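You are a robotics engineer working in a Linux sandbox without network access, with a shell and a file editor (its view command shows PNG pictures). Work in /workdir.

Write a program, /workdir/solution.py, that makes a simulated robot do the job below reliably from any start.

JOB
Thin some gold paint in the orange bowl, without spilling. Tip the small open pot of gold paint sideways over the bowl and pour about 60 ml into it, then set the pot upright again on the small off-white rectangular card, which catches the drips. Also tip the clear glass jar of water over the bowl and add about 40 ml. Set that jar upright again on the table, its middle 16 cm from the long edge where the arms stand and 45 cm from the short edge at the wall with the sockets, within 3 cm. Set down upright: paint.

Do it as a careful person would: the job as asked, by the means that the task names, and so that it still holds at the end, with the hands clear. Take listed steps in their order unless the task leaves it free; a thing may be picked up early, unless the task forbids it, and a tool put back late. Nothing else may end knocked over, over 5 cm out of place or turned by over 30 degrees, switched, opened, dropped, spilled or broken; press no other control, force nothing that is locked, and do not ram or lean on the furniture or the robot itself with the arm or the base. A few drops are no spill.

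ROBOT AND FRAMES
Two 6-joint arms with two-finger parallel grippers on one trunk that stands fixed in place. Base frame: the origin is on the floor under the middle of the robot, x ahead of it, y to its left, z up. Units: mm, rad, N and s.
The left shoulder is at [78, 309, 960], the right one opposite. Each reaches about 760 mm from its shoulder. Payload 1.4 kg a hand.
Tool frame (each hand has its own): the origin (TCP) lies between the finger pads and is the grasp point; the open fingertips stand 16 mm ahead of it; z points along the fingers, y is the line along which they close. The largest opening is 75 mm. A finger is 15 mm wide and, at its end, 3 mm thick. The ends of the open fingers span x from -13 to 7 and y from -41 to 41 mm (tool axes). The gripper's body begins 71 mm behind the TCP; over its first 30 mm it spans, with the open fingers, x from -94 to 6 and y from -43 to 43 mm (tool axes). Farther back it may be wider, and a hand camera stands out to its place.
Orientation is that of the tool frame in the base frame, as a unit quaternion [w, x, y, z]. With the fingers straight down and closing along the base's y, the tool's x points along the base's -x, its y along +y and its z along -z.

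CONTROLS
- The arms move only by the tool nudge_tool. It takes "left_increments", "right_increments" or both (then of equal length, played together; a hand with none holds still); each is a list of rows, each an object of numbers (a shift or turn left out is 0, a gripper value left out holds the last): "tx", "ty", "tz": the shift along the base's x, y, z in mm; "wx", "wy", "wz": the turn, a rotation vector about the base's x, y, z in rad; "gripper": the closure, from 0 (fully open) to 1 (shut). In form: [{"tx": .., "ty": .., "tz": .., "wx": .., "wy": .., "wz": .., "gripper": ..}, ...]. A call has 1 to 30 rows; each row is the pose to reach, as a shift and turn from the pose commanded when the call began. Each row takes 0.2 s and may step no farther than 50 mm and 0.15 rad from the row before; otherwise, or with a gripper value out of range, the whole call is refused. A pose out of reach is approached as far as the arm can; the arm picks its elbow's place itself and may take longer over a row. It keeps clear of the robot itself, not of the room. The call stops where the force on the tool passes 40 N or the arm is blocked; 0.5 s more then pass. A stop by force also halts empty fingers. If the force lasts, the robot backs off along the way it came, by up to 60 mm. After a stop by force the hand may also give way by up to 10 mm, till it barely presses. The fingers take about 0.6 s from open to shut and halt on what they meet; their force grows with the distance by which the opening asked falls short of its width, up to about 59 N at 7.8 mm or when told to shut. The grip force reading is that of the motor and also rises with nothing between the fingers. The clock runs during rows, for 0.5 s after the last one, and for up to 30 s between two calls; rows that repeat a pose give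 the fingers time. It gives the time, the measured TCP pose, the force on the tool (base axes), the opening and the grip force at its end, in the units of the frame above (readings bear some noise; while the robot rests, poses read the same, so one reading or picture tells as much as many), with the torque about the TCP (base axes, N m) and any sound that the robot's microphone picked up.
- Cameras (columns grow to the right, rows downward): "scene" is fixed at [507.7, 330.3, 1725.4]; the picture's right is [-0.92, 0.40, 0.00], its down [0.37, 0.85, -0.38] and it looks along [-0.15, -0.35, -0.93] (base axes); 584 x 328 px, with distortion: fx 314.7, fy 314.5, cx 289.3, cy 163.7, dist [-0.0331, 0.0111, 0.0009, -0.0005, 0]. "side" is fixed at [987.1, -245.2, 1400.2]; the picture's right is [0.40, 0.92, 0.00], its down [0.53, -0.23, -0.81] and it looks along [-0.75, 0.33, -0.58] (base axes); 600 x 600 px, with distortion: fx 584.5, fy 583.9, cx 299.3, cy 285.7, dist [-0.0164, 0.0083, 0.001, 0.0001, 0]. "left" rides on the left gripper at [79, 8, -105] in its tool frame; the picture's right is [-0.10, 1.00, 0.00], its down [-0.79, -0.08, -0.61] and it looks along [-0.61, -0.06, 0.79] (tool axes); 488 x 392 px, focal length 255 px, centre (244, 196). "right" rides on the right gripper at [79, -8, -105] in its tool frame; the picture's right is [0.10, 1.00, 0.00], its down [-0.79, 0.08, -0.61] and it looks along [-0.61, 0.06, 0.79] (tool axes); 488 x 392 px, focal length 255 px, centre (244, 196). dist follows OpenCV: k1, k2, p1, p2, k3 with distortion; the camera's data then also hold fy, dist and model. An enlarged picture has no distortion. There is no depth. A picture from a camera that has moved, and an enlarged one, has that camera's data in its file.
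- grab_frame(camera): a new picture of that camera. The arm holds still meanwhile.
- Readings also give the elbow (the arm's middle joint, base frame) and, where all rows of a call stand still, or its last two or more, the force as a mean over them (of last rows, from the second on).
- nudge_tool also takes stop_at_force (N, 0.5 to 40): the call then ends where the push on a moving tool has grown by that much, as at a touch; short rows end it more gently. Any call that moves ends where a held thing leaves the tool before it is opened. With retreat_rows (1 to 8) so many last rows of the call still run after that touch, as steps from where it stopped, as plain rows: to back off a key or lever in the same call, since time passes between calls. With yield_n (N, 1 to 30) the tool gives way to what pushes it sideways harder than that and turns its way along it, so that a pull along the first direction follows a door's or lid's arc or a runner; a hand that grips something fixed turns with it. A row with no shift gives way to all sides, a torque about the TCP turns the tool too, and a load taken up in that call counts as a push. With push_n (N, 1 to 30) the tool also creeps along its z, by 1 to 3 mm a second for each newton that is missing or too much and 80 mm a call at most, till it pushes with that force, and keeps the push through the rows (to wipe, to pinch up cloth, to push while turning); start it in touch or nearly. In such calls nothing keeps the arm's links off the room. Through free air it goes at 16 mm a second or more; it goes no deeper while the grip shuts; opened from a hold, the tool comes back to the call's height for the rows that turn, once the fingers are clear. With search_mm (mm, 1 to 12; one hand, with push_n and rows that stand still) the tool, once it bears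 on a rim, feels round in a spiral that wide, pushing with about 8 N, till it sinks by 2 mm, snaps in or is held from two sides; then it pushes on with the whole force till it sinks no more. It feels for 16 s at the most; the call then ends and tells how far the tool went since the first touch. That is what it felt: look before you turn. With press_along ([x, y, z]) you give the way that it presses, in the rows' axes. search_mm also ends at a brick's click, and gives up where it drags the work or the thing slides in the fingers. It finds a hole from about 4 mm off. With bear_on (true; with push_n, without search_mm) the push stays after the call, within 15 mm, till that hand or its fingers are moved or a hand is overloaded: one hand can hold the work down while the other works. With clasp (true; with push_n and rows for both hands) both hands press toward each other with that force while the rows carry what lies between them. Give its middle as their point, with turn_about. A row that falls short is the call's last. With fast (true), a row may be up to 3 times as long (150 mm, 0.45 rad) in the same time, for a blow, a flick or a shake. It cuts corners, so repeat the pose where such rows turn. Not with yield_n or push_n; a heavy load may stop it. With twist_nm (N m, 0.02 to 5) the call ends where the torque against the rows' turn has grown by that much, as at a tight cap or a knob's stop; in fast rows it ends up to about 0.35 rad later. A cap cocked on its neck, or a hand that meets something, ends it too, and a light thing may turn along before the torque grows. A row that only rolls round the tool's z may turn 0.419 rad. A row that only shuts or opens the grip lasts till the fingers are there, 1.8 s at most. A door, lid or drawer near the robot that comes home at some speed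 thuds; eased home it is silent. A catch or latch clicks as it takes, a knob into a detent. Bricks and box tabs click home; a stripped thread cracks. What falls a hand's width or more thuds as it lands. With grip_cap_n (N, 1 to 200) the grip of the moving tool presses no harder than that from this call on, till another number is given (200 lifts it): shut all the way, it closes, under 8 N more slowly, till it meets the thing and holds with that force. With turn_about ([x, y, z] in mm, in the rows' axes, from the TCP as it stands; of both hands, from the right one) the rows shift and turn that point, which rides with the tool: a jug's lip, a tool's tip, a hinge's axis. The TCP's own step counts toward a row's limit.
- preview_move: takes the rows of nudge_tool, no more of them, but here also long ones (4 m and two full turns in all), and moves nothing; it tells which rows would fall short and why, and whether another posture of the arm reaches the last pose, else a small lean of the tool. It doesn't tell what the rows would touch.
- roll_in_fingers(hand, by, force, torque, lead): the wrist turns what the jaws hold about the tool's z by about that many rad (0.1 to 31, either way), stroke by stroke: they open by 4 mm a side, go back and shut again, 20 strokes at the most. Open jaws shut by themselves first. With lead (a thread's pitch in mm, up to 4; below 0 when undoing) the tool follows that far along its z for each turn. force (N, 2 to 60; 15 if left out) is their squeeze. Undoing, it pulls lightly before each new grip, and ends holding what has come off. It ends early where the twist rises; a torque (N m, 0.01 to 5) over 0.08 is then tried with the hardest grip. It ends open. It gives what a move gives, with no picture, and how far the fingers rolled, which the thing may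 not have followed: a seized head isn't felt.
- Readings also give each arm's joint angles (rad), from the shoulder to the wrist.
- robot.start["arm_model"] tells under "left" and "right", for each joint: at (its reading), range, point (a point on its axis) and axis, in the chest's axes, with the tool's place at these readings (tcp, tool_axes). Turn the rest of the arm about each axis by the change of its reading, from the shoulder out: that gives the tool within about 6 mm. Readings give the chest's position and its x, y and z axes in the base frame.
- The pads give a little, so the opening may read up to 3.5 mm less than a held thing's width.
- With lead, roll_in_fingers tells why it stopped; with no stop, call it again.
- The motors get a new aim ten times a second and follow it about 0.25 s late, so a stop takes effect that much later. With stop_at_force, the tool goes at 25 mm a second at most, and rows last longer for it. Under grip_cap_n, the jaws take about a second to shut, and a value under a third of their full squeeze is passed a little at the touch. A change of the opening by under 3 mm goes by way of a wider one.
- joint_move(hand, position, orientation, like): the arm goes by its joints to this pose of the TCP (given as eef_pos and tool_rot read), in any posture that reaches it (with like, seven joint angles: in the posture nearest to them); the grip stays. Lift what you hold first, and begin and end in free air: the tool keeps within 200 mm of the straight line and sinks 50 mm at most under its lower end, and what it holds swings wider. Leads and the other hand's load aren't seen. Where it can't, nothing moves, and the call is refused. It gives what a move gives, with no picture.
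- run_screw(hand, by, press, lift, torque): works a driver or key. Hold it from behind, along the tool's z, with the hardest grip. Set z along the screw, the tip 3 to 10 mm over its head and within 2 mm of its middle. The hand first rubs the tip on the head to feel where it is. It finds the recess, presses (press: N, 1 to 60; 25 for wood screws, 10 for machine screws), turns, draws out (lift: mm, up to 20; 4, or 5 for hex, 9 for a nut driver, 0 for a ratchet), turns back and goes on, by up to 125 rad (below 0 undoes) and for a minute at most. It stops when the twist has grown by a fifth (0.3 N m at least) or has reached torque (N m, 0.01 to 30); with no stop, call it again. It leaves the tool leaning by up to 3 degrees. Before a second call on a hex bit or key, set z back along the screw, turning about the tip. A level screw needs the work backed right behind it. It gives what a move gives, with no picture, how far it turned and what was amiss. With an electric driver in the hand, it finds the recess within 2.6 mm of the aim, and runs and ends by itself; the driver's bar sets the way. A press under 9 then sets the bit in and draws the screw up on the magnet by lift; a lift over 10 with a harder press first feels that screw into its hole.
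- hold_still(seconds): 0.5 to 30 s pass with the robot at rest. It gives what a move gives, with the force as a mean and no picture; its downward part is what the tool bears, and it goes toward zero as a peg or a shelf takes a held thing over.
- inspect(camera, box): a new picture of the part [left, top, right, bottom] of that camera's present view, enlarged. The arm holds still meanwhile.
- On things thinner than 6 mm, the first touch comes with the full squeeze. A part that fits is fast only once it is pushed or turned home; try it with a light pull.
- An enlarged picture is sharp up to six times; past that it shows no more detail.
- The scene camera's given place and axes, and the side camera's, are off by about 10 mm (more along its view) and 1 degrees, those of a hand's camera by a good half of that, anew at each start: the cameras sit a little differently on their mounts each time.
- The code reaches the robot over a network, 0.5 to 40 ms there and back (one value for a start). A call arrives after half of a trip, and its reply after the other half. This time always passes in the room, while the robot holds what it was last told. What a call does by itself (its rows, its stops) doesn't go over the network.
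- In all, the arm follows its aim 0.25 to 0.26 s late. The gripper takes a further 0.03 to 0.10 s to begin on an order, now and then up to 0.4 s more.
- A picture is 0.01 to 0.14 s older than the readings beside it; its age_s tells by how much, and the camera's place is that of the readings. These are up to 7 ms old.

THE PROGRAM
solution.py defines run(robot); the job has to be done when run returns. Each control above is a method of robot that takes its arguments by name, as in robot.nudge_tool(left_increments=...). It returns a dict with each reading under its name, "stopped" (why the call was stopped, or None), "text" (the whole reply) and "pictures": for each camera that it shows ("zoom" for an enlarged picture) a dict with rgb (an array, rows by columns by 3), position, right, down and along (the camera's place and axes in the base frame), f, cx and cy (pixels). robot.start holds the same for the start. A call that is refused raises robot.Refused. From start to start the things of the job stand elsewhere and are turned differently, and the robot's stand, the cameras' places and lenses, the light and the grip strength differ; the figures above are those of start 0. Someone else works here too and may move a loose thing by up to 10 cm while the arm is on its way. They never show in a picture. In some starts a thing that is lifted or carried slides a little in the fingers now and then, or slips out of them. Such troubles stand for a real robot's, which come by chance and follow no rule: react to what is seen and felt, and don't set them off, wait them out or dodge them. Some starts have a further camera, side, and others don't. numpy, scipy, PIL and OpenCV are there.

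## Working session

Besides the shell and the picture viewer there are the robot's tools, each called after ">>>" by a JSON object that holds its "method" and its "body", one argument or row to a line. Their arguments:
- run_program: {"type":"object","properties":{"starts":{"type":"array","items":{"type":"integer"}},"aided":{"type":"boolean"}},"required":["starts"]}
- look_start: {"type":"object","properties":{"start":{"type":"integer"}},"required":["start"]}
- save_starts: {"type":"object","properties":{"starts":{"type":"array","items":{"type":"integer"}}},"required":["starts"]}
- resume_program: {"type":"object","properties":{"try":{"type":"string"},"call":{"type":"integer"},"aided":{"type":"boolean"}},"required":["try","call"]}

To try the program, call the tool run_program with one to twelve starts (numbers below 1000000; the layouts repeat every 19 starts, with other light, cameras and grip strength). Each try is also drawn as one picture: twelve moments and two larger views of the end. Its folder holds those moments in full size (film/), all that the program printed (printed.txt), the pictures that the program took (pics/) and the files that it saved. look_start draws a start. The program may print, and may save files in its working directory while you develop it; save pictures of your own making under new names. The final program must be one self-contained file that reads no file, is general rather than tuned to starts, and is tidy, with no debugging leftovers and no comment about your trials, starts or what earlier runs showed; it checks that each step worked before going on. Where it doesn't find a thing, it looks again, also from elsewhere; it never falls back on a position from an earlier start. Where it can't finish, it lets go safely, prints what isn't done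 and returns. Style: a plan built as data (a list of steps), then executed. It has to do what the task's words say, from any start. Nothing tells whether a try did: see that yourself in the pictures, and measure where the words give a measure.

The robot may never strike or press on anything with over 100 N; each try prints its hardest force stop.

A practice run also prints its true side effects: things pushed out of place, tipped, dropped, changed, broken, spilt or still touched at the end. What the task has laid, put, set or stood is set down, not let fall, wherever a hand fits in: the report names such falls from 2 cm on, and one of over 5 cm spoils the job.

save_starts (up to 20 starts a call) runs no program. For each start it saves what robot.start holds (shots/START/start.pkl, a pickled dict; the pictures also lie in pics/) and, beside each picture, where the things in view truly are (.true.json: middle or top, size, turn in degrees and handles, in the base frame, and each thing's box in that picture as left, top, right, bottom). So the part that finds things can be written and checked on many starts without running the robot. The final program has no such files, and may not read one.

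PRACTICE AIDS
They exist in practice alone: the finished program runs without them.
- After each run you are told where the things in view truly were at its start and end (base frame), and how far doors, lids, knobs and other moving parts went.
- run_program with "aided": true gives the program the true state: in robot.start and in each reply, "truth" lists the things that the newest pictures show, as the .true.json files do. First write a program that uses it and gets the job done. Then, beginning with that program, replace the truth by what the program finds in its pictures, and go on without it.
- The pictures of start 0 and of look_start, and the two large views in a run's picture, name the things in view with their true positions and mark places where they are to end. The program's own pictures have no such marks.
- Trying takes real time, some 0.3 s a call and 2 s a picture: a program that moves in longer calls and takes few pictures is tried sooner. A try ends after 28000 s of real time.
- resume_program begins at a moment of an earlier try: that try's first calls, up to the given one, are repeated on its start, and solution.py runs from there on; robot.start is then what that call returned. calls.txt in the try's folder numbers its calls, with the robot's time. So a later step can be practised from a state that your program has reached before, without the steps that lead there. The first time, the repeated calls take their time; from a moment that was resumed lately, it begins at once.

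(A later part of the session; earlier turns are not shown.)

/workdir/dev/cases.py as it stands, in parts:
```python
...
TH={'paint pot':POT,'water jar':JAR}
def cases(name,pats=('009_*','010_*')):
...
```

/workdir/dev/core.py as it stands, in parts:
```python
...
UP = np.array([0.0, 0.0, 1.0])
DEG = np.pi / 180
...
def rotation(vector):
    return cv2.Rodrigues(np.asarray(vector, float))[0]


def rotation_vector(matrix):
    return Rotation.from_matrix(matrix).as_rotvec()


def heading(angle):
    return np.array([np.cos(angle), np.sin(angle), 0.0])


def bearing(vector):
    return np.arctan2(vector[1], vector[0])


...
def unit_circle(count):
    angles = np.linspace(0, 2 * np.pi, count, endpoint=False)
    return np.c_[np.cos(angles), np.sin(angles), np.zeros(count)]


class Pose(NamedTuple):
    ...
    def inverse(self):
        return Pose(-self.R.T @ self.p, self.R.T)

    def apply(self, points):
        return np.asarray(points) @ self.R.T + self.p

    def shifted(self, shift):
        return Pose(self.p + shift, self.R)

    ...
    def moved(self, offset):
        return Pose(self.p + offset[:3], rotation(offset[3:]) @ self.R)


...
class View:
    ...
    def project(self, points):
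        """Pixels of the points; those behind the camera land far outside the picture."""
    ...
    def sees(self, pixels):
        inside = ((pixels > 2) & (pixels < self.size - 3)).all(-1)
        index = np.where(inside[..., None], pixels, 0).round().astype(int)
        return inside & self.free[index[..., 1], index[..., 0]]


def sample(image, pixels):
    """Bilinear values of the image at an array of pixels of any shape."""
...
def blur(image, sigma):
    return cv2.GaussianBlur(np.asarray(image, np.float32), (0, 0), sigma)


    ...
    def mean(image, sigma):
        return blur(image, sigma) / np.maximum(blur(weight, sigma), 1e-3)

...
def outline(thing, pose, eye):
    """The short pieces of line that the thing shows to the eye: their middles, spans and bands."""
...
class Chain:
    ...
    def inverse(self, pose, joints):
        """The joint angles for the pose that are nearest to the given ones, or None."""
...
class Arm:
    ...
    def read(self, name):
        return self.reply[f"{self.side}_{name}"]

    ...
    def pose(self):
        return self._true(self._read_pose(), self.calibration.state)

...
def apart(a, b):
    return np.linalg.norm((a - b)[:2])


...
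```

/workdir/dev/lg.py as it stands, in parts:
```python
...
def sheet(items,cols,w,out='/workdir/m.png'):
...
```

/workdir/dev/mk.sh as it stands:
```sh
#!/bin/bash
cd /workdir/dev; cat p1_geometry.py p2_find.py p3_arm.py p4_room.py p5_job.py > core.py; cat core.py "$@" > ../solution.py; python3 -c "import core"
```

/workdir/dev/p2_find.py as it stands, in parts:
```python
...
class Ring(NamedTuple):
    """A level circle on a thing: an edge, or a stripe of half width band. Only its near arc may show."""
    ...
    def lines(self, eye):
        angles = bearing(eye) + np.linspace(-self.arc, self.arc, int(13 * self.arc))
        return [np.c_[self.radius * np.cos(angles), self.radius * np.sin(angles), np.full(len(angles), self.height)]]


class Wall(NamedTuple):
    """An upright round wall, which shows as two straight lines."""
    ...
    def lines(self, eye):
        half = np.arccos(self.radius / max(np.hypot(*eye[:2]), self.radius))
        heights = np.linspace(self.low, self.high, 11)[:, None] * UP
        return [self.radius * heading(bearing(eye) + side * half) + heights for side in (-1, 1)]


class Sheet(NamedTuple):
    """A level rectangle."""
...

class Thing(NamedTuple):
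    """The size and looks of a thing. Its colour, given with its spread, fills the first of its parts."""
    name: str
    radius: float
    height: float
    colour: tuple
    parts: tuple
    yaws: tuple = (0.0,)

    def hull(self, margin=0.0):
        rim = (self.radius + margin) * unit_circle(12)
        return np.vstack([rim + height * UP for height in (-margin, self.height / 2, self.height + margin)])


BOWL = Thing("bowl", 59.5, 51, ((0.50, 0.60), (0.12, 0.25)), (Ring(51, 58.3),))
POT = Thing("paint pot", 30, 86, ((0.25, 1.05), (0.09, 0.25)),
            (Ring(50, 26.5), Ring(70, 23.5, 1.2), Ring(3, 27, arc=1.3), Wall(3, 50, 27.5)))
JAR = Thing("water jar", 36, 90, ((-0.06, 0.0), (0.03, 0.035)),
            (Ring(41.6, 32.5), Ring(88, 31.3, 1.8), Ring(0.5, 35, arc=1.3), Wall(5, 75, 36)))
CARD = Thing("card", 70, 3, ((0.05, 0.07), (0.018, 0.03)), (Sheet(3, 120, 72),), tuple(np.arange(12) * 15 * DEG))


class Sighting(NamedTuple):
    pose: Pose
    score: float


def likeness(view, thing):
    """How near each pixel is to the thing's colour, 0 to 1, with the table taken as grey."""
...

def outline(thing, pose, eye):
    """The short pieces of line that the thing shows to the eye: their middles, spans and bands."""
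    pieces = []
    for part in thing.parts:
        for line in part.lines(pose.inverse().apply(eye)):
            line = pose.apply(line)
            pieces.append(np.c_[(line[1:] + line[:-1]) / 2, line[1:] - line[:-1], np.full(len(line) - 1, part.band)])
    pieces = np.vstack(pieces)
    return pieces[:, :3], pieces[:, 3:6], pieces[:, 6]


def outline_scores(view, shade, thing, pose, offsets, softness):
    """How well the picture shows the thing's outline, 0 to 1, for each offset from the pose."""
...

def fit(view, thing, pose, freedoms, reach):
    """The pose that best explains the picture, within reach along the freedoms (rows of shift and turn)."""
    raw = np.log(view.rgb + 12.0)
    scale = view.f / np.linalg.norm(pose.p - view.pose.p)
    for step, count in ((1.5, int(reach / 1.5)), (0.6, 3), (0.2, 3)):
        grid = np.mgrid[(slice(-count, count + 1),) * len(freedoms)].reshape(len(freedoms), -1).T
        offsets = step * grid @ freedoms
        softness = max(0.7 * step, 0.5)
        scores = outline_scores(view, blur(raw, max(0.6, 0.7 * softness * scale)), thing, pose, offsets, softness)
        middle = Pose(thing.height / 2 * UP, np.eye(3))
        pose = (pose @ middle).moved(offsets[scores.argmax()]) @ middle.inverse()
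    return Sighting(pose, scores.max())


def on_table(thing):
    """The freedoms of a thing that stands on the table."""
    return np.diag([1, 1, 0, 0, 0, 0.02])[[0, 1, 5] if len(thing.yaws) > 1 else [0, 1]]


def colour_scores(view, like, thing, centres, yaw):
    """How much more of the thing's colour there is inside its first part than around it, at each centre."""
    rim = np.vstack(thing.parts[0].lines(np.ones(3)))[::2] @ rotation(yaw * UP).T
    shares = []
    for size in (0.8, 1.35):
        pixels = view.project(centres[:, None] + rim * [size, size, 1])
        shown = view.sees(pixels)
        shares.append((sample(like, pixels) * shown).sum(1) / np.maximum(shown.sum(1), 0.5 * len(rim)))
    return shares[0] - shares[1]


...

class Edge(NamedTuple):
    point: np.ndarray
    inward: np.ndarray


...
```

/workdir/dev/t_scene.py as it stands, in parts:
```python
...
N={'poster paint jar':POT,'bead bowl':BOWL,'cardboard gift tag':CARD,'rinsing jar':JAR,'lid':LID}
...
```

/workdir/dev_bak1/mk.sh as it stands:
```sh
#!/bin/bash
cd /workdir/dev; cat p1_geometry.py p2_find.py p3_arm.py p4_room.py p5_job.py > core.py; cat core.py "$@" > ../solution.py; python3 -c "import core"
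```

```bash
cd /workdir/dev; python3 - <<'E'
s=open('p2_find.py').read()
a=s.index('class Thing'); b=s.index('class Sighting')
s=s[:a]+'''class Thing(NamedTuple):
    """The size and looks of a thing: the parts of its outline, and its colour (with spread) inside one of its fills."""
    name: str
    radius: float
    height: float
    parts: tuple
    colour: tuple
    fills: tuple
    yaws: tuple = (0.0,)

    def hull(self, margin=0.0):
        rim = (self.radius + margin) * unit_circle(12)
        return np.vstack([rim + height * UP for height in (-margin, self.height / 2, self.height + margin)])


BOWL = Thing("bowl", 59.5, 51, (Ring(51, 58.3),), ((0.50, 0.60), (0.12, 0.25)), (Ring(51, 58.3),))
POT = Thing("paint pot", 30, 86, (Ring(70, 23.3, 1.5), Ring(54, 30), Ring(2.5, 26.3, arc=1.3), Wall(8, 45, 28.2)),
            ((0.25, 1.05), (0.09, 0.25)), (Ring(50, 26.5), Ring(26, 26.5)))
JAR = Thing("water jar", 36, 90, (Ring(89, 31.7, 2.2), Ring(0.5, 33, arc=1.3), Ring(2, 31.5, 2.2, arc=1.3),
                                  Wall(30, 70, 35), Wall(6, 28, 32.6)),
            ((-0.06, 0.0), (0.03, 0.035)), (Ring(41.6, 32.5), Ring(29, 32.5)))
CARD = Thing("card", 70, 3, (Sheet(3, 120, 72),), ((0.05, 0.07), (0.018, 0.03)), (Sheet(3, 120, 72),),
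             tuple(np.arange(12) * 15 * DEG))


'''+s[b:]
a=s.index('def fit('); b=s.index('def on_table')
s=s[:a]+'''def fit(view, thing, pose, freedoms, reach):
    """The pose that best explains the picture, within reach along the freedoms; in doubt, the nearer one."""
    raw = np.log(view.rgb + 12.0)
    scale = view.f / np.linalg.norm(pose.p - view.pose.p)
    best = np.zeros(len(freedoms))
    for step, count in ((1.5, int(reach / 1.5)), (0.6, 3), (0.2, 3)):
        grid = best + step * np.mgrid[(slice(-count, count + 1),) * len(freedoms)].reshape(len(freedoms), -1).T
        softness = max(0.7 * step, 0.5)
        shade = blur(raw, max(0.6, 0.7 * softness * scale))
        scores = outline_scores(view, shade, thing, pose, grid @ freedoms, softness)
        index = np.argmax(scores - 0.003 * np.linalg.norm(grid, axis=1))
        best = grid[index]
    middle = Pose(thing.height / 2 * UP, np.eye(3))
    return Sighting((pose @ middle).moved(best @ freedoms) @ middle.inverse(), scores[index])


'''+s[b:]
a=s.index('def colour_scores'); b=s.index('class Edge')
s=s[:a]+'''def colour_scores(view, like, fill, centres, yaw):
    """How much more of the colour there is inside the fill than around it, at each centre."""
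    rim = np.vstack(fill.lines(np.ones(3)))[::2] @ rotation(yaw * UP).T
    shares = []
    for size in (0.8, 1.35):
        pixels = view.project(centres[:, None] + rim * [size, size, 1])
        shown = view.sees(pixels)
        shares.append((sample(like, pixels) * shown).sum(1) / np.maximum(shown.sum(1), 0.5 * len(rim)))
    return shares[0] - shares[1]


def search(view, thing, centres):
    """The likeliest sighting of the thing, standing near one of the centres, or None."""
    like = likeness(view, thing)
    centres = centres[sample(blur(like, 8), view.project(centres + thing.fills[0].height * UP)) > 0.03]
    if not len(centres):
        return None
    scores = np.max([[colour_scores(view, like, fill, centres, yaw) for yaw in thing.yaws] for fill in thing.fills], 0)
    best, found = 0.0, None
    for _ in range(4):
        turn, index = np.unravel_index(scores.argmax(), scores.shape)
        if scores[turn, index] < 0.1:
            break
        sighting = fit(view, thing, Pose(centres[index], rotation(thing.yaws[turn] * UP)), on_table(thing), 12)
        DBG.append((sighting.pose.p, round(float(sighting.score), 2), round(float(scores[turn, index]), 2)))
        if sighting.score * scores[turn, index] > best:
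            best, found = sighting.score * scores[turn, index], sighting
        scores[:, np.linalg.norm(centres - centres[index], axis=1) < 30] = 0
    return found
DBG=[]

'''+s[b:]
open('p2_find.py','w').write(s)
E
./mk.sh; cat t_scene.py; cat > t_there.py <<'E'
from cases import *
import sys,core
name=sys.argv[1]; th=TH[name]; C=cases(name); rng=np.random.default_rng(0)
for kind in ('far','near'):
    R=[];N=[]
    for c in C:
        if c['kind']!=kind: continue
        s=fit(c['view'],th,c['pose'],on_table(th),6); az=bearing(c['pose'].p-c['view'].pose.p); d=(s.pose.p-c['pose'].p)@rotation(az*UP)
        R.append((s.score,d[0],d[1],c['poured']))
        for dist in (15,25,50,90):
            for k in range(3): N.append((dist,fit(c['view'],th,c['pose'].shifted(dist*heading(rng.uniform(0,7))),on_table(th),6).score,s.score))
    R=np.array(R,float);N=np.array(N)
    print(name,kind,len(R),'score',np.percentile(R[:,0],[0,5,25,50,100]).round(2),'ahead',R[:,1].mean().round(1),R[:,1].std().round(1),abs(R[:,1]).max().round(1),'side',R[:,2].mean().round(1),R[:,2].std().round(1),abs(R[:,2]).max().round(1))
    for dist in (15,25,50,90): print('   off',dist,np.percentile(N[N[:,0]==dist,1],[50,90,100]).round(2),'ratio',np.percentile((N[:,1]/N[:,2])[N[:,0]==dist],[50,90,100]).round(2))
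E
python3 t_there.py 'paint pot' & python3 t_there.py 'water jar' > /tmp/j.txt; wait; cat /tmp/j.txt
```

```text
from lg import *
import time,sys,json
np.set_printoptions(precision=1,suppress=True,linewidth=170)
N={'poster paint jar':POT,'bead bowl':BOWL,'cardboard gift tag':CARD,'rinsing jar':JAR,'lid':LID}
ims=[]
for s in range(20,32):
    L=load(f'008_start{s}'); top=top_view(L[0]['view'],[l['view'] for l in L if l['tag']=='tile'])
    T={t['name']:t for t in json.load(open(f'../shots/{s}/pics/000_scene.true.json'))['things']}
    T.update({t['name']:t for t in L[0]['truth']})
    C=plane_grid((250,-600),(130,280),step=4).reshape(-1,3); im=top.rgb.copy(); out=[]; t0=time.time()
    for n,th in N.items():
        r=search(top,th,C); r.sort(key=lambda x:-x[0].score)
        tr=np.array(T[n]['centre'][:2])
        out.append(f"{th.name[:5]} {r[0][0].pose.p[:2]-tr} "+' '.join(f'{a.score:.2f}/{c:.2f}' for a,c in r))
        dots(im,top.project(outline(th,r[0][0].pose,top.pose.p)[0]),r=14)
    print(s,f'{time.time()-t0:.0f}s',' | '.join(out))
    ims.append((s,im))
sheet(ims[:6],2,800)
paint pot far 23 score [0.6  0.64 0.66 0.7  0.74] ahead -0.2 1.0 2.7 side -0.6 0.7 2.0
   off 15 [0.41 0.51 0.58] ratio [0.6  0.74 0.88]
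   off 25 [0.28 0.36 0.42] ratio [0.42 0.54 0.6 ]
   off 50 [0.22 0.3  0.35] ratio [0.32 0.43 0.5 ]
   off 90 [0.19 0.26 0.32] ratio [0.27 0.38 0.44]
paint pot near 50 score [0.42 0.54 0.64 0.69 0.81] ahead -0.7 2.7 9.7 side -0.4 1.2 3.7
   off 15 [0.56 0.67 0.74] ratio [0.82 0.94 1.02]
   off 25 [0.43 0.53 0.6 ] ratio [0.64 0.78 0.99]
   off 50 [0.36 0.47 0.61] ratio [0.55 0.69 1.04]
   off 90 [0.34 0.42 0.53] ratio [0.51 0.66 0.9 ]
water jar far 17 score [0.26 0.32 0.43 0.44 0.52] ahead 0.5 1.3 3.8 side 0.0 2.3 8.2
   off 15 [0.23 0.3  0.35] ratio [0.54 0.67 0.82]
   off 25 [0.17 0.24 0.31] ratio [0.36 0.6  0.93]
   off 50 [0.14 0.18 0.31] ratio [0.33 0.47 0.73]
   off 90 [0.14 0.18 0.23] ratio [0.32 0.43 0.62]
water jar near 35 score [0.3  0.31 0.37 0.44 0.59] ahead 1.4 3.2 7.4 side -0.4 0.8 1.7
   off 15 [0.3  0.39 0.52] ratio [0.66 0.99 1.21]
   off 25 [0.19 0.28 0.35] ratio [0.46 0.67 0.9 ]
   off 50 [0.18 0.26 0.35] ratio [0.43 0.64 0.9 ]
   off 90 [0.14 0.24 0.32] ratio [0.34 0.58 0.71]
```

```bash
cd /workdir/dev; python3 - <<'E'
from cases import *
it=[]
C=[c for c in cases('water jar') if c['kind']=='near' and c['tag']=='pick_up']
for c in C[0::4]+C[2::4][:5]:
    v=c['view']; u,w=v.project(c['pose'].apply(45*UP)).astype(int); im=np.pad(v.rgb,((130,130),(130,130),(0,0)))[w+20:w+240,u+20:u+240][::-1,::-1]
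    it.append((c['run'][2:]+' %.2f'%fit(v,JAR,c['pose'],on_table(JAR),6).score,im.copy()))
sheet(it,4,350)
E
```

```text
(no output)
```

View /workdir/m.png

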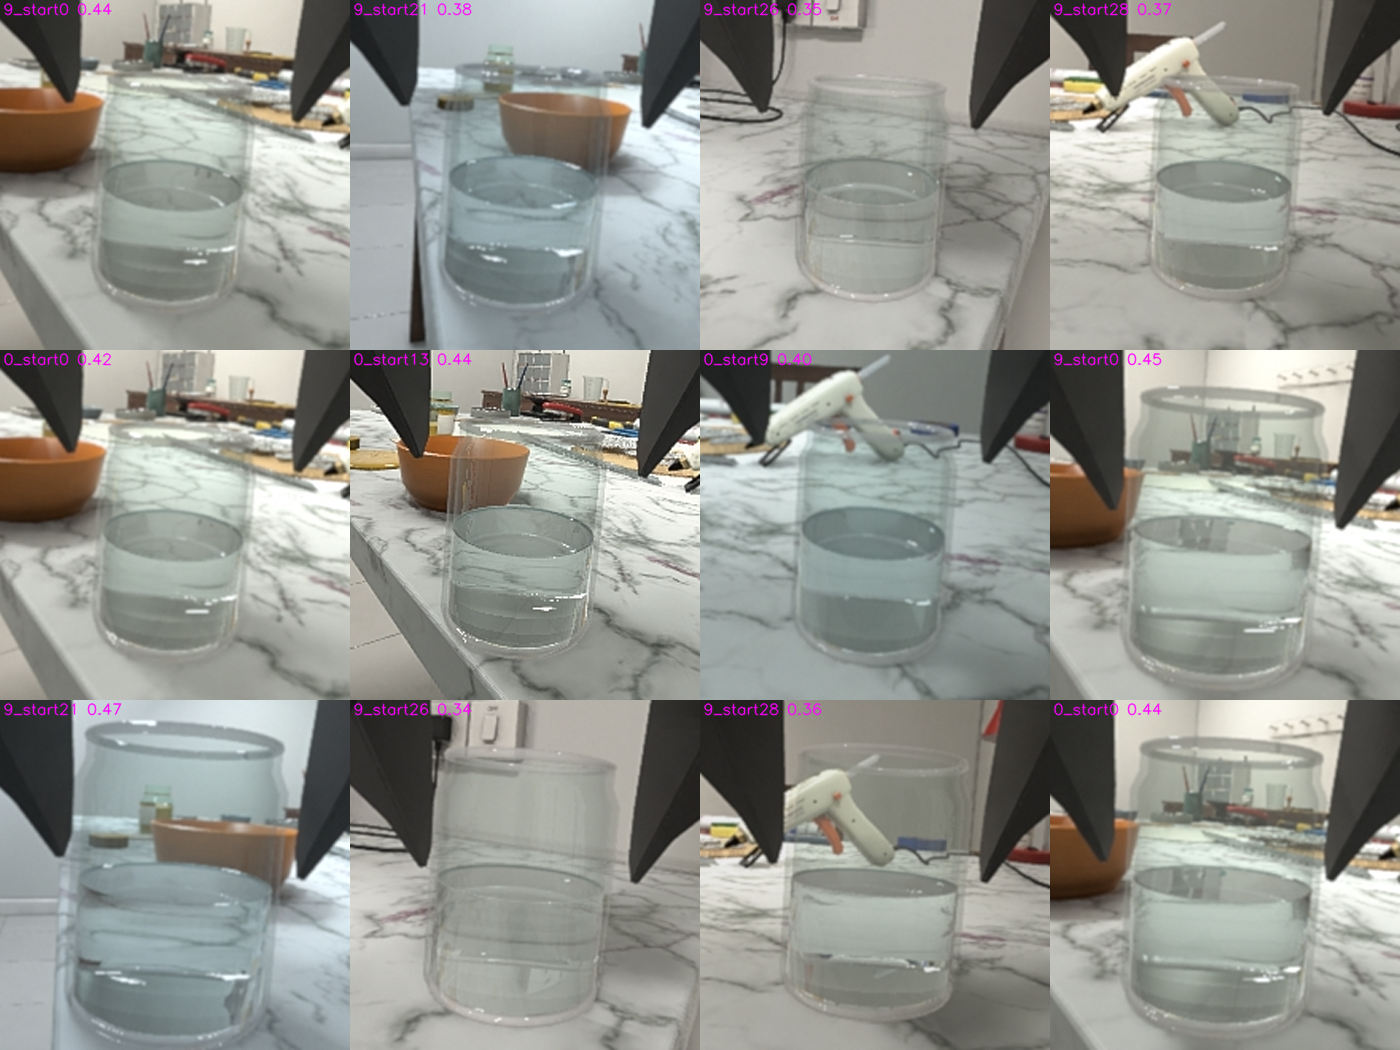

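```bash
cd /workdir/dev; cat > t_bench.py <<'E'
from cases import *
import sys
name=sys.argv[1]; th0=TH[name]; C=[c for c in cases(name) if c['kind'] in('near','far') and not (c['poured'] and name=='water jar')]
C=[c for c in C if c['kind']=='far'][::2]+[c for c in C if c['kind']=='near'][::1 if name=='water jar' else 2]
th=th0._replace(parts=th0.parts+(Ring(41.6,32.4),)) if name=='water jar' else th0
g=np.mgrid[-36:37,-36:37].reshape(2,-1).T*1.5; D=np.linalg.norm(g,axis=1)
def variants(c,soft=1.05):
    v=c['view']; pose=c['pose']; scale=v.f/np.linalg.norm(pose.p-v.pose.p); shade=blur(np.log(v.rgb+12.0),max(0.6,0.7*soft*scale))
    middles,spans,bands=outline(th,pose,v.pose.p); ids=np.concatenate([[k]*(len(l)-1) for k,l in enumerate([l for p in th.parts for l in p.lines(pose.inverse().apply(v.pose.p))])])
    along=v.project(middles+spans/2)-v.project(middles-spans/2); ln=np.linalg.norm(along,axis=-1); sc=v.f/np.linalg.norm(middles-v.pose.p,axis=-1)
    along*=(np.maximum(1.0,sc*np.maximum(1.6*bands,soft))/(ln+1e-6))[:,None]; across=along[:,::-1]*[1,-1]
    px=v.project(middles+np.c_[g,np.zeros(len(g))][:,None]); m,l,r,a,b=(sample(shade,px+s) for s in (0,across,-across,along,-along))
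    w=v.sees(px)*ln; pool=lambda x,w=w,ln=ln:(w*x).sum(1)/np.maximum(w.sum(1),0.45*ln.sum())
    n=lambda x:np.linalg.norm(x,axis=-1)
    edge=n(l-r); stripe=np.sqrt(np.maximum(0,((m-l)*(m-r)).sum(-1)))-0.25*edge; alo=n(a-b); out={}
    ct=np.maximum(0,np.where(bands>0,stripe,edge)-0.7*alo); out['old']=pool(ct/(ct+0.08)); out['old.03']=pool(ct/(ct+0.03))
    B=(bands>0)[:,None]; vec=np.where(B,2*m-l-r,l-r); vo=np.where(B,2*m-a-b,a-b); oth=(vo**2).sum(-1)+np.where(bands>0,edge**2+alo**2,0)
    A=(vec**2).sum(-1)
    for eps in (0.03,0.08):
        out['cos%g'%eps]=pool((A-oth)/(A+oth+eps**2))
        out['cos3_%g'%eps]=pool(np.maximum(A-4*oth,-A-oth)/(A+oth+eps**2))
    # agreement of neighbouring pieces
    same=ids[1:]==ids[:-1]
    for eps in (0.03,0.08):
        u=vec/np.sqrt(A+3*oth+eps**2)[...,None]; ag=(u[:,1:]*u[:,:-1]).sum(-1)
        out['agree%g'%eps]=pool(ag,w[:,1:]*same,ln[1:]*same)
        s3=ids[3:]==ids[:-3]; out['agree3_%g'%eps]=pool((u[:,3:]*u[:,:-3]).sum(-1),w[:,3:]*s3,ln[3:]*s3)
        up=np.abs(along[:,1])/n(along); ww=(0.5+up)
        out['agreeV%g'%eps]=pool(ag,(w*ww)[:,1:]*same,(ln*ww)[1:]*same)
    return out
R={}
for c in C:
    for k,s in variants(c).items():
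        i=np.argmax(np.where(D<7,s,-9)); R.setdefault((c['kind'],k),[]).append((s[i],s[D>16].max()/s[i],np.percentile(s[D>16],95)/s[i],D[i]))
for (kind,k),r in R.items():
    r=np.array(r); print(name[:5],kind,k.ljust(11),'true',np.percentile(r[:,0],[0,50]).round(2),'false/true',np.percentile(r[:,1],[50,90,100]).round(2),'p95',np.percentile(r[:,2],[50,100]).round(2),'err',r[:,3].mean().round(1))
E
python3 t_bench.py 'paint pot' & python3 t_bench.py 'water jar' > /tmp/j.txt; wait; cat /tmp/j.txt
```

```text
paint far old         true [0.64 0.69] false/true [0.53 0.58 0.64] p95 [0.37 0.41] err 0.5
paint far old.03      true [0.77 0.8 ] false/true [0.6  0.64 0.67] p95 [0.45 0.47] err 0.5
paint far cos0.03     true [0.62 0.7 ] false/true [0.23 0.27 0.37] p95 [-0.04  0.  ] err 0.5
paint far cos3_0.03   true [0.25 0.41] false/true [-0.48 -0.43 -0.38] p95 [-0.92 -0.78] err 1.0
paint far cos0.08     true [0.58 0.66] false/true [0.18 0.26 0.35] p95 [-0.03 -0.01] err 0.5
paint far cos3_0.08   true [0.24 0.39] false/true [-0.35 -0.27 -0.23] p95 [-0.7  -0.59] err 0.5
paint far agree0.03   true [0.57 0.66] false/true [0.47 0.56 0.67] p95 [0.27 0.33] err 1.0
paint far agree3_0.03 true [0.45 0.54] false/true [0.43 0.6  0.67] p95 [0.16 0.21] err 1.1
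paint far agreeV0.03  true [0.54 0.63] false/true [0.49 0.59 0.7 ] p95 [0.28 0.34] err 1.0
paint far agree0.08   true [0.55 0.64] false/true [0.43 0.5  0.62] p95 [0.22 0.27] err 1.0
paint far agree3_0.08 true [0.43 0.52] false/true [0.36 0.53 0.62] p95 [0.12 0.15] err 1.0
paint far agreeV0.08  true [0.52 0.6 ] false/true [0.45 0.53 0.65] p95 [0.23 0.29] err 1.0
paint near old         true [0.56 0.71] false/true [0.82 0.93 0.99] p95 [0.67 0.78] err 3.0
paint near old.03      true [0.68 0.79] false/true [0.84 0.94 0.97] p95 [0.7  0.81] err 3.1
paint near cos0.03     true [0.53 0.67] false/true [0.74 0.87 1.11] p95 [0.45 0.69] err 2.9
paint near cos3_0.03   true [0.12 0.41] false/true [0.51 0.8  1.39] p95 [-0.05  0.38] err 3.2
paint near cos0.08     true [0.47 0.66] false/true [0.72 0.87 1.12] p95 [0.44 0.72] err 2.9
paint near cos3_0.08   true [0.1  0.41] false/true [0.5  0.84 1.56] p95 [0.02 0.47] err 3.0
paint near agree0.03   true [0.56 0.68] false/true [0.8  0.94 1.05] p95 [0.6  0.78] err 3.2
paint near agree3_0.03 true [0.46 0.55] false/true [0.8  1.   1.08] p95 [0.49 0.81] err 3.4
paint near agreeV0.03  true [0.56 0.67] false/true [0.86 0.93 1.01] p95 [0.57 0.81] err 3.5
paint near agree0.08   true [0.51 0.64] false/true [0.78 0.93 1.05] p95 [0.58 0.77] err 3.0
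paint near agree3_0.08 true [0.43 0.53] false/true [0.74 1.   1.09] p95 [0.46 0.79] err 3.3
paint near agreeV0.08  true [0.53 0.65] false/true [0.79 0.9  0.99] p95 [0.53 0.77] err 3.5
water far old         true [0.41 0.47] false/true [0.59 0.61 0.62] p95 [0.39 0.41] err 0.2
water far old.03      true [0.52 0.59] false/true [0.64 0.65 0.66] p95 [0.45 0.47] err 0.8
water far cos0.03     true [0.31 0.42] false/true [0.15 0.23 0.24] p95 [-0.29 -0.19] err 0.8
water far cos3_0.03   true [0.02 0.09] false/true [-2.98 -1.65 -1.41] p95 [-5.34 -2.49] err 0.2
water far cos0.08     true [0.27 0.37] false/true [0.12 0.21 0.26] p95 [-0.31 -0.18] err 0.2
water far cos3_0.08   true [0.02 0.08] false/true [-3.06 -1.55 -1.09] p95 [-4.83 -2.06] err 0.2
water far agree0.03   true [0.46 0.51] false/true [0.48 0.51 0.53] p95 [0.26 0.28] err 0.5
water far agree3_0.03 true [0.35 0.46] false/true [0.38 0.44 0.46] p95 [0.13 0.16] err 1.0
water far agreeV0.03  true [0.44 0.48] false/true [0.51 0.54 0.56] p95 [0.27 0.29] err 0.5
water far agree0.08   true [0.4  0.46] false/true [0.45 0.48 0.49] p95 [0.22 0.23] err 0.5
water far agree3_0.08 true [0.31 0.42] false/true [0.33 0.41 0.44] p95 [0.1  0.13] err 0.6
water far agreeV0.08  true [0.38 0.44] false/true [0.48 0.5  0.5 ] p95 [0.23 0.24] err 0.5
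water near old         true [0.34 0.45] false/true [0.73 0.8  0.91] p95 [0.55 0.66] err 2.5
water near old.03      true [0.46 0.59] false/true [0.75 0.82 0.91] p95 [0.59 0.69] err 2.6
water near cos0.03     true [0.26 0.49] false/true [0.49 0.63 0.83] p95 [0.11 0.21] err 2.5
water near cos3_0.03   true [-0.05  0.13] false/true [-0.07  1.04 11.13] p95 [-1.41 22.63] err 2.2
water near cos0.08     true [0.21 0.4 ] false/true [0.44 0.58 0.88] p95 [0.08 0.21] err 2.7
water near cos3_0.08   true [-0.05  0.1 ] false/true [0.23 2.05 8.71] p95 [-0.84 21.2 ] err 2.4
water near agree0.03   true [0.42 0.52] false/true [0.65 0.78 0.91] p95 [0.46 0.56] err 3.4
water near agree3_0.03 true [0.31 0.44] false/true [0.59 0.72 0.85] p95 [0.34 0.44] err 3.3
water near agreeV0.03  true [0.43 0.51] false/true [0.66 0.75 0.79] p95 [0.43 0.52] err 3.0
water near agree0.08   true [0.32 0.46] false/true [0.62 0.73 0.9 ] p95 [0.42 0.53] err 3.1
water near agree3_0.08 true [0.24 0.38] false/true [0.55 0.69 0.85] p95 [0.31 0.4 ] err 3.2
water near agreeV0.08  true [0.32 0.44] false/true [0.62 0.72 0.74] p95 [0.4  0.47] err 2.9
```

```bash
cd /workdir/dev; python3 - <<'E'
s=open('t_bench.py').read()
a=s.index("    ct=np.maximum(0,np.where"); b=s.index("    return out")
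s=s[:a]+'''    B=(bands>0)[:,None]; vec=np.where(B,2*m-l-r,l-r); vo=np.where(B,2*m-a-b,a-b); A=(vec**2).sum(-1); up=(along[:,1]/n(along))**2
    for nm,oth in (('a',(vo**2).sum(-1)+np.where(bands>0,edge**2+alo**2,0)),('b',(vo**2).sum(-1)+np.where(bands>0,0.3*edge**2,0))):
      for eps in (0.03,):
        x=(A-oth)/(A+oth+eps**2); V=pool(x,w*up,ln*up); H=pool(x,w*(1-up),ln*(1-up))
        out[nm+'cos%g'%eps]=pool(x); out[nm+'bal%g'%eps]=(V+H)/2; out[nm+'min%g'%eps]=np.minimum(V,H); out[nm+'mix%g'%eps]=(np.minimum(V,H)+(V+H)/2)/2
'''+s[b:]
open('t_bench.py','w').write(s)
E
python3 t_bench.py 'paint pot' & python3 t_bench.py 'water jar' > /tmp/j.txt; wait; cat /tmp/j.txt
```

```text
paint far acos0.03    true [0.62 0.7 ] false/true [0.23 0.27 0.37] p95 [-0.04  0.  ] err 0.5
paint far abal0.03    true [0.62 0.69] false/true [0.23 0.27 0.37] p95 [-0.04  0.  ] err 0.5
paint far amin0.03    true [0.54 0.61] false/true [0.23 0.3  0.4 ] p95 [-0.12 -0.04] err 0.5
paint far amix0.03    true [0.58 0.65] false/true [0.22 0.29 0.39] p95 [-0.08 -0.02] err 0.5
paint far bcos0.03    true [0.69 0.76] false/true [0.36 0.41 0.5 ] p95 [0.11 0.15] err 0.5
paint far bbal0.03    true [0.69 0.75] false/true [0.36 0.41 0.5 ] p95 [0.11 0.15] err 0.5
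paint far bmin0.03    true [0.6  0.68] false/true [0.37 0.42 0.54] p95 [0.05 0.11] err 0.5
paint far bmix0.03    true [0.65 0.72] false/true [0.36 0.41 0.52] p95 [0.08 0.12] err 0.5
paint near acos0.03    true [0.53 0.67] false/true [0.74 0.87 1.11] p95 [0.45 0.69] err 2.9
paint near abal0.03    true [0.53 0.7 ] false/true [0.75 0.88 1.  ] p95 [0.38 0.66] err 3.3
paint near amin0.03    true [0.45 0.64] false/true [0.68 0.86 1.04] p95 [0.29 0.5 ] err 3.1
paint near amix0.03    true [0.48 0.66] false/true [0.7  0.87 1.03] p95 [0.34 0.59] err 3.2
paint near bcos0.03    true [0.63 0.76] false/true [0.78 0.89 1.09] p95 [0.52 0.72] err 3.3
paint near bbal0.03    true [0.58 0.77] false/true [0.75 0.89 0.98] p95 [0.44 0.71] err 3.4
paint near bmin0.03    true [0.48 0.73] false/true [0.74 0.88 1.01] p95 [0.31 0.62] err 3.4
paint near bmix0.03    true [0.52 0.74] false/true [0.74 0.89 1.  ] p95 [0.37 0.66] err 3.3
water far acos0.03    true [0.31 0.42] false/true [0.15 0.23 0.24] p95 [-0.29 -0.19] err 0.8
water far abal0.03    true [0.31 0.42] false/true [0.15 0.23 0.24] p95 [-0.29 -0.19] err 0.8
water far amin0.03    true [0.28 0.33] false/true [0.17 0.25 0.27] p95 [-0.47 -0.26] err 0.5
water far amix0.03    true [0.29 0.37] false/true [0.15 0.24 0.25] p95 [-0.38 -0.23] err 0.8
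water far bcos0.03    true [0.43 0.53] false/true [0.38 0.44 0.45] p95 [0.05 0.09] err 0.5
water far bbal0.03    true [0.42 0.53] false/true [0.38 0.44 0.45] p95 [0.05 0.09] err 0.5
water far bmin0.03    true [0.37 0.45] false/true [0.38 0.44 0.48] p95 [-0.04  0.02] err 0.5
water far bmix0.03    true [0.39 0.49] false/true [0.38 0.44 0.47] p95 [0.01 0.05] err 0.5
water near acos0.03    true [0.26 0.49] false/true [0.49 0.63 0.83] p95 [0.11 0.21] err 2.5
water near abal0.03    true [0.3  0.46] false/true [0.49 0.61 0.86] p95 [0.06 0.18] err 2.5
water near amin0.03    true [0.24 0.4 ] false/true [0.42 0.57 0.77] p95 [-0.17  0.04] err 2.7
water near amix0.03    true [0.25 0.42] false/true [0.44 0.6  0.79] p95 [-0.07  0.1 ] err 2.5
water near bcos0.03    true [0.36 0.6 ] false/true [0.55 0.7  0.85] p95 [0.27 0.44] err 2.7
water near bbal0.03    true [0.38 0.57] false/true [0.55 0.65 0.81] p95 [0.21 0.32] err 2.5
water near bmin0.03    true [0.34 0.49] false/true [0.53 0.62 0.78] p95 [-0.02  0.17] err 2.9
water near bmix0.03    true [0.36 0.52] false/true [0.53 0.62 0.77] p95 [0.07 0.22] err 2.9
```

```bash
cd /workdir/dev; python3 - <<'E'
s=open('p2_find.py').read()
s=s.replace('''    """The size and looks of a thing: the parts of its outline, and its colour (with spread) inside one of its fills."""''','''    """The size and looks of a thing. Its colour, given with its spread, shows inside one of its fills."""''')
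a=s.index('def outline('); b=s.index('def fit(')
s=s[:a]+'''def outline(parts, pose, eye):
    """The short pieces of line that the parts show to the eye: their middles, spans and bands."""
    pieces = []
    for part in parts:
        for line in part.lines(pose.inverse().apply(eye)):
            line = pose.apply(line)
            pieces.append(np.c_[(line[1:] + line[:-1]) / 2, line[1:] - line[:-1], np.full(len(line) - 1, part.band)])
    pieces = np.vstack(pieces)
    return pieces[:, :3], pieces[:, 3:6], pieces[:, 6]


def outline_scores(view, parts, pose, offsets, softness):
    """How well the picture shows the parts, up to 1, for each offset from the pose. Both its directions must agree."""
    middles, spans, bands = outline(parts, pose, view.pose.p)
    scale = view.f / np.linalg.norm(middles - view.pose.p, axis=-1)
    shade = blur(np.log(view.rgb + 12.0), max(0.6, 0.7 * softness * scale.mean()))
    along = view.project(middles + spans / 2) - view.project(middles - spans / 2)
    lengths = np.linalg.norm(along, axis=-1) + 1e-6
    shares = along ** 2 / lengths[:, None]
    along *= (np.maximum(1.0, scale * np.maximum(1.6 * bands, softness)) / lengths)[:, None]
    across = along[:, ::-1] * [1, -1]
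    turns = Rotation.from_rotvec(offsets[:, 3:]).as_matrix()
    pivot = middles.mean(0)
    pixels = view.project((middles - pivot) @ turns.transpose(0, 2, 1) + pivot + offsets[:, None, :3])
    middle, left, right, ahead, behind = (sample(shade, pixels + step) for step in (0, across, -across, along, -along))
    edge, slope, stripe, bump = ((change ** 2).sum(-1) for change in (
        left - right, ahead - behind, 2 * middle - left - right, 2 * middle - ahead - behind))
    wanted, other = np.where(bands > 0, stripe, edge), np.where(bands > 0, bump + 0.3 * edge, slope)
    shown = view.sees(pixels)
    scores = (shown * (wanted - other) / (wanted + other + 0.03 ** 2)) @ shares
    return np.sort(scores / np.maximum(shown @ shares, 0.45 * shares.sum(0)), 1) @ [0.75, 0.25]


'''+s[b:]
a=s.index('def fit('); b=s.index('def on_table')
s=s[:a]+'''def fit(view, parts, pose, freedoms, reach):
    """The pose that best explains the picture, within reach along the freedoms; in doubt, the nearer one."""
    best = np.zeros(len(freedoms))
    for step, count in ((1.5, int(reach / 1.5)), (0.6, 3), (0.2, 3)):
        grid = best + step * np.mgrid[(slice(-count, count + 1),) * len(freedoms)].reshape(len(freedoms), -1).T
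        scores = outline_scores(view, parts, pose, grid @ freedoms, max(0.7 * step, 0.5))
        index = np.argmax(scores - 0.003 * np.linalg.norm(grid, axis=1))
        best = grid[index]
    pivot = Pose(outline(parts, pose, view.pose.p)[0].mean(0), pose.R)
    return Sighting(pivot.moved(best @ freedoms) @ pivot.inverse() @ pose, scores[index])


'''+s[b:]
s=s.replace("fit(view, thing, Pose(centres","fit(view, thing.parts, Pose(centres")
open('p2_find.py','w').write(s)
E
./mk.sh; cat > t_there.py <<'E'
from cases import *
import sys,core
name=sys.argv[1]; th=TH[name]; C=cases(name); rng=np.random.default_rng(0)
for lvl in ((0,1) if th is JAR else (0,)):
  P=th.parts+((Ring(41.6,32.4),) if lvl else ())
  for kind in ('far','near'):
    R=[];N=[]
    for c in C:
        if c['kind']!=kind: continue
        s=fit(c['view'],P,c['pose'],on_table(th),30); az=bearing(c['pose'].p-c['view'].pose.p); d=(s.pose.p-c['pose'].p)@rotation(az*UP)
        R.append((s.score,d[0],d[1],c['poured']))
        for dist in (20,30,50,90):
            for k in range(2):
                p=c['pose'].shifted(dist*heading(rng.uniform(0,7))); f=fit(c['view'],P,p,on_table(th),30); N.append((dist,f.score,apart(f.pose.p,p.p),apart(f.pose.p,c['pose'].p)))
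    R=np.array(R,float);N=np.array(N)
    print(name,lvl,kind,len(R),'score',np.percentile(R[:,0],[0,5,25,50,100]).round(2),'poured',R[R[:,3]>0,0].round(2),'ahead',R[:,1].mean().round(1),R[:,1].std().round(1),abs(R[:,1]).max().round(1),'side',R[:,2].mean().round(1),R[:,2].std().round(1),abs(R[:,2]).max().round(1))
    print('    stays falsely',[(int(n[0]),round(float(n[1]),2)) for n in N if n[2]<12 and n[1]>0.22],'of',len(N),'wrong max',N[N[:,3]>12,1].max().round(2))
E
python3 t_there.py 'paint pot' & python3 t_there.py 'water jar' > /tmp/j.txt; wait; cat /tmp/j.txt
```

```text
paint pot 0 far 23 score [0.62 0.64 0.68 0.73 0.77] poured [0.75 0.67 0.63 0.75 0.76 0.75 0.74 0.68 0.72] ahead -0.2 1.5 5.0 side -0.6 0.8 2.0
    stays falsely [] of 184 wrong max 0.41
paint pot 0 near 50 score [0.52 0.58 0.67 0.73 0.83] poured [0.75 0.63 0.77 0.67 0.74 0.66] ahead -0.1 3.3 10.4 side -0.2 1.3 2.8
    stays falsely [(90, 0.36), (50, 0.31), (50, 0.35), (90, 0.4), (90, 0.38), (30, 0.75), (20, 0.57), (90, 0.3), (20, 0.54), (90, 0.32), (50, 0.65), (50, 0.3), (50, 0.46), (50, 0.4), (90, 0.26), (50, 0.38), (50, 0.39), (50, 0.49), (90, 0.25), (30, 0.67), (20, 0.75), (50, 0.43), (90, 0.25)] of 400 wrong max 0.75
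water jar 0 far 17 score [0.35 0.36 0.49 0.53 0.69] poured [0.57 0.53 0.52 0.53 0.62 0.55] ahead 0.6 1.2 4.5 side -0.2 3.1 12.1
    stays falsely [] of 136 wrong max 0.54
water jar 0 near 35 score [0.35 0.41 0.49 0.55 0.72] poured [0.63 0.72 0.67] ahead 2.2 3.7 9.8 side 0.1 0.9 2.0
    stays falsely [(50, 0.26), (90, 0.23), (90, 0.27), (90, 0.31), (50, 0.25)] of 280 wrong max 0.46
water jar 1 far 17 score [0.42 0.44 0.46 0.52 0.67] poured [0.46 0.45 0.46 0.45 0.52 0.53] ahead 0.3 1.2 3.0 side -0.5 3.2 12.9
    stays falsely [(20, 0.42)] of 136 wrong max 0.44
water jar 1 near 35 score [0.4  0.43 0.51 0.56 0.72] poured [0.58 0.64 0.58] ahead 1.6 3.0 7.0 side -0.3 0.8 1.7
    stays falsely [(90, 0.23), (20, 0.51)] of 280 wrong max 0.39
```

```bash
cd /workdir/dev; cat > t_there2.py <<'E'
from cases import *
import sys,core
name=sys.argv[1]; th=TH[name]; C=[c for c in cases(name) if c['kind']=='near']; p=th.parts
V={'paint pot':{'nob':(p[0],p[2],p[3]),'nob2':(p[0],p[2],p[2],p[3]),'b3':p+(p[2],p[2]),'near54':(p[0],Ring(54,30,arc=1.3),p[2],p[2],p[3])},
   'water jar':{'plain':p,'lean':(p[0],p[1],p[3],p[4]),'lean2':(p[0],p[2],p[3],p[4]),'one wall':(p[0],p[1],p[2],Wall(6,70,35))}}[name]
for nm,P in V.items():
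    R=[];N=[]; rng=np.random.default_rng(0)
    for c in C:
        s=fit(c['view'],P,c['pose'],on_table(th),30); az=bearing(c['pose'].p-c['view'].pose.p); d=(s.pose.p-c['pose'].p)@rotation(az*UP)
        R.append((s.score,d[0],d[1],c['poured']))
        for dist in (20,30,50,90):
            for k in range(1):
                q=c['pose'].shifted(dist*heading(rng.uniform(0,7))); f=fit(c['view'],P,q,on_table(th),30); N.append((dist,f.score,apart(f.pose.p,q.p),apart(f.pose.p,c['pose'].p)))
    R=np.array(R,float);N=np.array(N)
    print(name,nm,'score',np.percentile(R[:,0],[0,5,25,50]).round(2),'ahead',R[:,1].mean().round(1),R[:,1].std().round(1),abs(R[:,1]).max().round(1),'side',R[:,2].mean().round(1),R[:,2].std().round(1),abs(R[:,2]).max().round(1),'false',[(int(n[0]),round(float(n[1]),2)) for n in N if n[2]<12 and n[1]>0.3],'of',len(N))
E
python3 t_there2.py 'paint pot' & python3 t_there2.py 'water jar' > /tmp/j.txt; wait; cat /tmp/j.txt
```

```text
water jar plain score [0.35 0.41 0.49 0.55] ahead 2.2 3.7 9.8 side 0.1 0.9 2.0 false [(20, 0.59)] of 140
water jar lean score [0.29 0.37 0.5  0.59] ahead 2.5 3.7 8.7 side 0.0 1.0 1.7 false [(50, 0.31), (90, 0.33), (20, 0.62)] of 140
water jar lean2 score [0.21 0.29 0.44 0.54] ahead 2.0 4.6 14.3 side 0.0 0.9 1.6 false [(90, 0.33)] of 140
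water jar one wall score [0.3  0.38 0.47 0.51] ahead 3.5 4.5 11.1 side -0.2 1.4 2.6 false [(50, 0.35), (20, 0.53)] of 140Traceback (most recent call last):
  File "/workdir/dev/t_there2.py", line 5, in <module>
    'water jar':{'plain':p,'lean':(p[0],p[1],p[3],p[4]),'lean2':(p[0],p[2],p[3],p[4]),'one wall':(p[0],p[1],p[2],Wall(6,70,35))}}[name]
                                                  ~^^^
IndexError: tuple index out of range
```

```bash
cd /workdir/dev; sed -i "s/; p=th.parts/; p=th.parts; p4=p[-1]/; s/p\[4\]/p4/g" t_there2.py; python3 t_there2.py 'paint pot'
cat > t_hand.py <<'E'
from cases import *
import sys
np.set_printoptions(precision=1,suppress=True,linewidth=220)
name=sys.argv[1]; th=TH[name]; C=[c for c in cases(name) if c['kind'] in('held','tipped')]
P=th.parts if th is JAR else (th.parts[0],th.parts[2],th.parts[2],th.parts[3])
for run in sorted({c['run'] for c in C}):
    R=[]
    for c in C:
        if c['run']!=run: continue
        t=c['tool']; fr=np.array([[*c['pose'].R[:,0],0,0,0],[*c['pose'].R[:,2],0,0,0],[0,0,0,*(0.015*t.R[:,1])]])
        s=fit(c['view'],P,c['pose'],fr,9); d=c['pose'].inverse()@s.pose
        R.append((*(d.apply(44*UP)-44*UP)[[0,2]],rotation_vector(d.R)[1]/DEG,10*s.score))
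    R=np.array(R); print(run[2:],'x',R[:,0],'z',R[:,1],'rot',R[:,2],'min %.2f'%(R[:,3].min()/10))
E
python3 t_hand.py 'paint pot' & python3 t_hand.py 'water jar' > /tmp/j.txt; wait; echo; cat /tmp/j.txt
```

```text
paint pot nob score [0.58 0.62 0.71 0.76] ahead -0.2 3.4 9.9 side 0.1 1.3 2.6 false [(50, 0.38), (20, 0.53), (50, 0.3), (90, 0.38), (90, 0.38), (90, 0.31), (20, 0.69), (90, 0.44)] of 200
paint pot nob2 score [0.64 0.65 0.72 0.77] ahead -0.4 3.4 9.9 side 0.1 1.1 2.4 false [(50, 0.39), (20, 0.54), (50, 0.33), (50, 0.4), (90, 0.41), (90, 0.42), (90, 0.34), (90, 0.43)] of 200
paint pot b3 score [0.6  0.63 0.7  0.74] ahead -0.5 3.6 9.3 side -0.1 1.1 2.3 false [(50, 0.39), (50, 0.31), (50, 0.34), (90, 0.43), (90, 0.42), (90, 0.37), (50, 0.49), (90, 0.42)] of 200
paint pot near54 score [0.53 0.61 0.69 0.73] ahead -0.4 3.8 9.5 side 0.2 1.2 2.6 false [(50, 0.36), (50, 0.34), (20, 0.5), (30, 0.45), (50, 0.32), (90, 0.42), (90, 0.41), (90, 0.43)] of 200
9_start0 x [-4.2 -1.1 -4.5  3.1 -4.7 -3.6 -3.1 -4.6] z [ 1.1  1.7  0.5  0.3  0.6  0.7  3.1 -1.7] rot [ 2.1 -3.8  3.   1.  -2.1 -5.5  0.9  3.1] min 0.66
9_start21 x [-7.8  7.8 -2.4 -0.9 -5.5 -3.2 -1.7 -2.6 -2.6 -3.  -2.6] z [ 2.1  7.5 -2.1  0.7 -0.1  2.  -2.6  1.5  1.3  1.7  1.6] rot [ 3.8 -3.2 -1.8 -0.5 -3.1  0.6 -3.2 -0.3  1.2  1.4 -0.8] min 0.53
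9_start26 x [-5.6 -6.5 -1.6 -2.7 -5.7  2.4  0.7 -7.2] z [ 1.7  4.   2.2  2.7  1.7 -0.5  1.7  0.4] rot [ 1.2 -7.6 -6.2  2.1  1.2  0.6 -1.9 -2.3] min 0.64
9_start28 x [ 0.8 -2.4  0.6 -0.6 -0.5  2.7  5.4  0.6] z [-3.5  2.3  0.6  0.9 -0.3 -0.5 -3.4 -4.7] rot [-1.8  0.4 -4.2 -3.5 -7.2 -0.5 -1.4 -3.2] min 0.62
0_start0 x [-5.8 -3.2 -6.   1.8 -4.8 -2.1 -1.8 -4. ] z [-1.   2.3  0.8  1.   0.6  3.2  2.5 -3.6] rot [ 0.5 -6.5 -1.8  0.3  3.6 -0.2 -0.7 -6.7] min 0.65
0_start13 x [-7.3  4.2 -3.8 -1.1 -0.3 -2.  -0.1 -3.6 -3. ] z [ 2.4 -2.   2.5  1.6  1.2  1.9 -0.3  2.2  2.1] rot [ 0.6 -1.6 -0.9 -3.5  0.  -2.7 -1.8 -3.4 -2.8] min 0.69
0_start2 x [-6.2  0.4 -0.4 -2.1  6.3  0.  -2.3  2.8  0.4] z [ 0.6  0.9  1.7  3.8  0.2  1.4  2.4 -0.9  1.5] rot [-4.8 -1.9 -0.6  3.3 -0.  -4.7 -4.6  4.8 -2.1] min 0.53
0_start4 x [ 3.6  2.1  2.4  2.   1.2  0.8  0.1 -0.6 -5.8] z [-0.9  0.   0.7  0.   0.4  1.5  1.2  1.2 -2.2] rot [-5.3 -4.7 -5.2 -0.3  0.2 -1.9 -3.1 -3.3 -5.8] min 0.65
0_start7 x [-0.6  0.4 -0.5 -0.2 -1.2  2.1 -1.1 -6.7] z [ 1.4  1.4  0.8  1.7  0.7 -0.4  1.6 -2.7] rot [-4.7 -3.3 -6.4 -3.3 -7.  -5.3 -3.9 -3.1] min 0.66
0_start9 x [-6.3 -7.2  7.3  1.5 -0.6  6.   7.8  2.8 -0.2] z [ 0.8  4.2 -3.4  1.2  2.5 -2.4 -3.8 -0.3  0.7] rot [ 3.2 -4.7 -1.4 -6.2 -0.6 -1.3 -1.9  0.5 -6.7] min 0.40

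9_start0 x [3.7 5.4 2.1 3.6 1.  3.3 0.9] z [ 1.3  1.4 -0.7 -0.2 -0.4  3.3  0.9] rot [-4.4  3.4  0.8  1.7 -1.   3.   0.8] min 0.53
9_start21 x [-2.8 -2.1 -2.3 -3.3 -2.3 -2.1  1.5] z [ 1.3  4.3  1.2  3.2  1.2 -0.2  2.2] rot [-0.   5.9  0.3 -2.9  0.2  1.2  3.5] min 0.60
9_start26 x [ 0.3  1.7  1.4  0.1  5.   3.1 -1.3] z [ 0.5 -1.1 -0.8  0.7  1.5 -1.3  0.4] rot [ 1.7 -0.3  0.5  3.1  3.6 -1.4  0.4] min 0.60
9_start28 x [ 1.3  1.9  2.3 -1.  -0.2 -1.4  4.7] z [ 0.1  2.2 -0.2  3.  -0.6  0.4 -3.5] rot [ 0.4  4.6 -0.5  5.9 -2.1  0.4  1.9] min 0.45
0_start0 x [4.6 2.8 3.  5.9 3.5 2.4 2.4] z [ 0.1  1.6 -1.4 -0.4 -0.4 -1.9 -1.5] rot [-0.4  4.8 -0.6  0.7  1.1 -3.3 -4.1] min 0.56
0_start13 x [ 2.1  3.   1.   1.9  0.3  1.5 -0.2 -1.3] z [ 0.5  2.8  3.2  0.5 -0.   2.9  1.   1.9] rot [-1.5  4.4  5.2  1.1  3.1  5.1  0.1  1.5] min 0.58
0_start9 x [-0.7  1.2 -0.9  0.3 -0.3  1.  -1.1 -0.2] z [ 0.5  3.4  1.  -0.   0.2  3.9  1.   0.2] rot [ 0.5  4.5  1.8  0.3 -0.8  2.7  0.6  0. ] min 0.55
```

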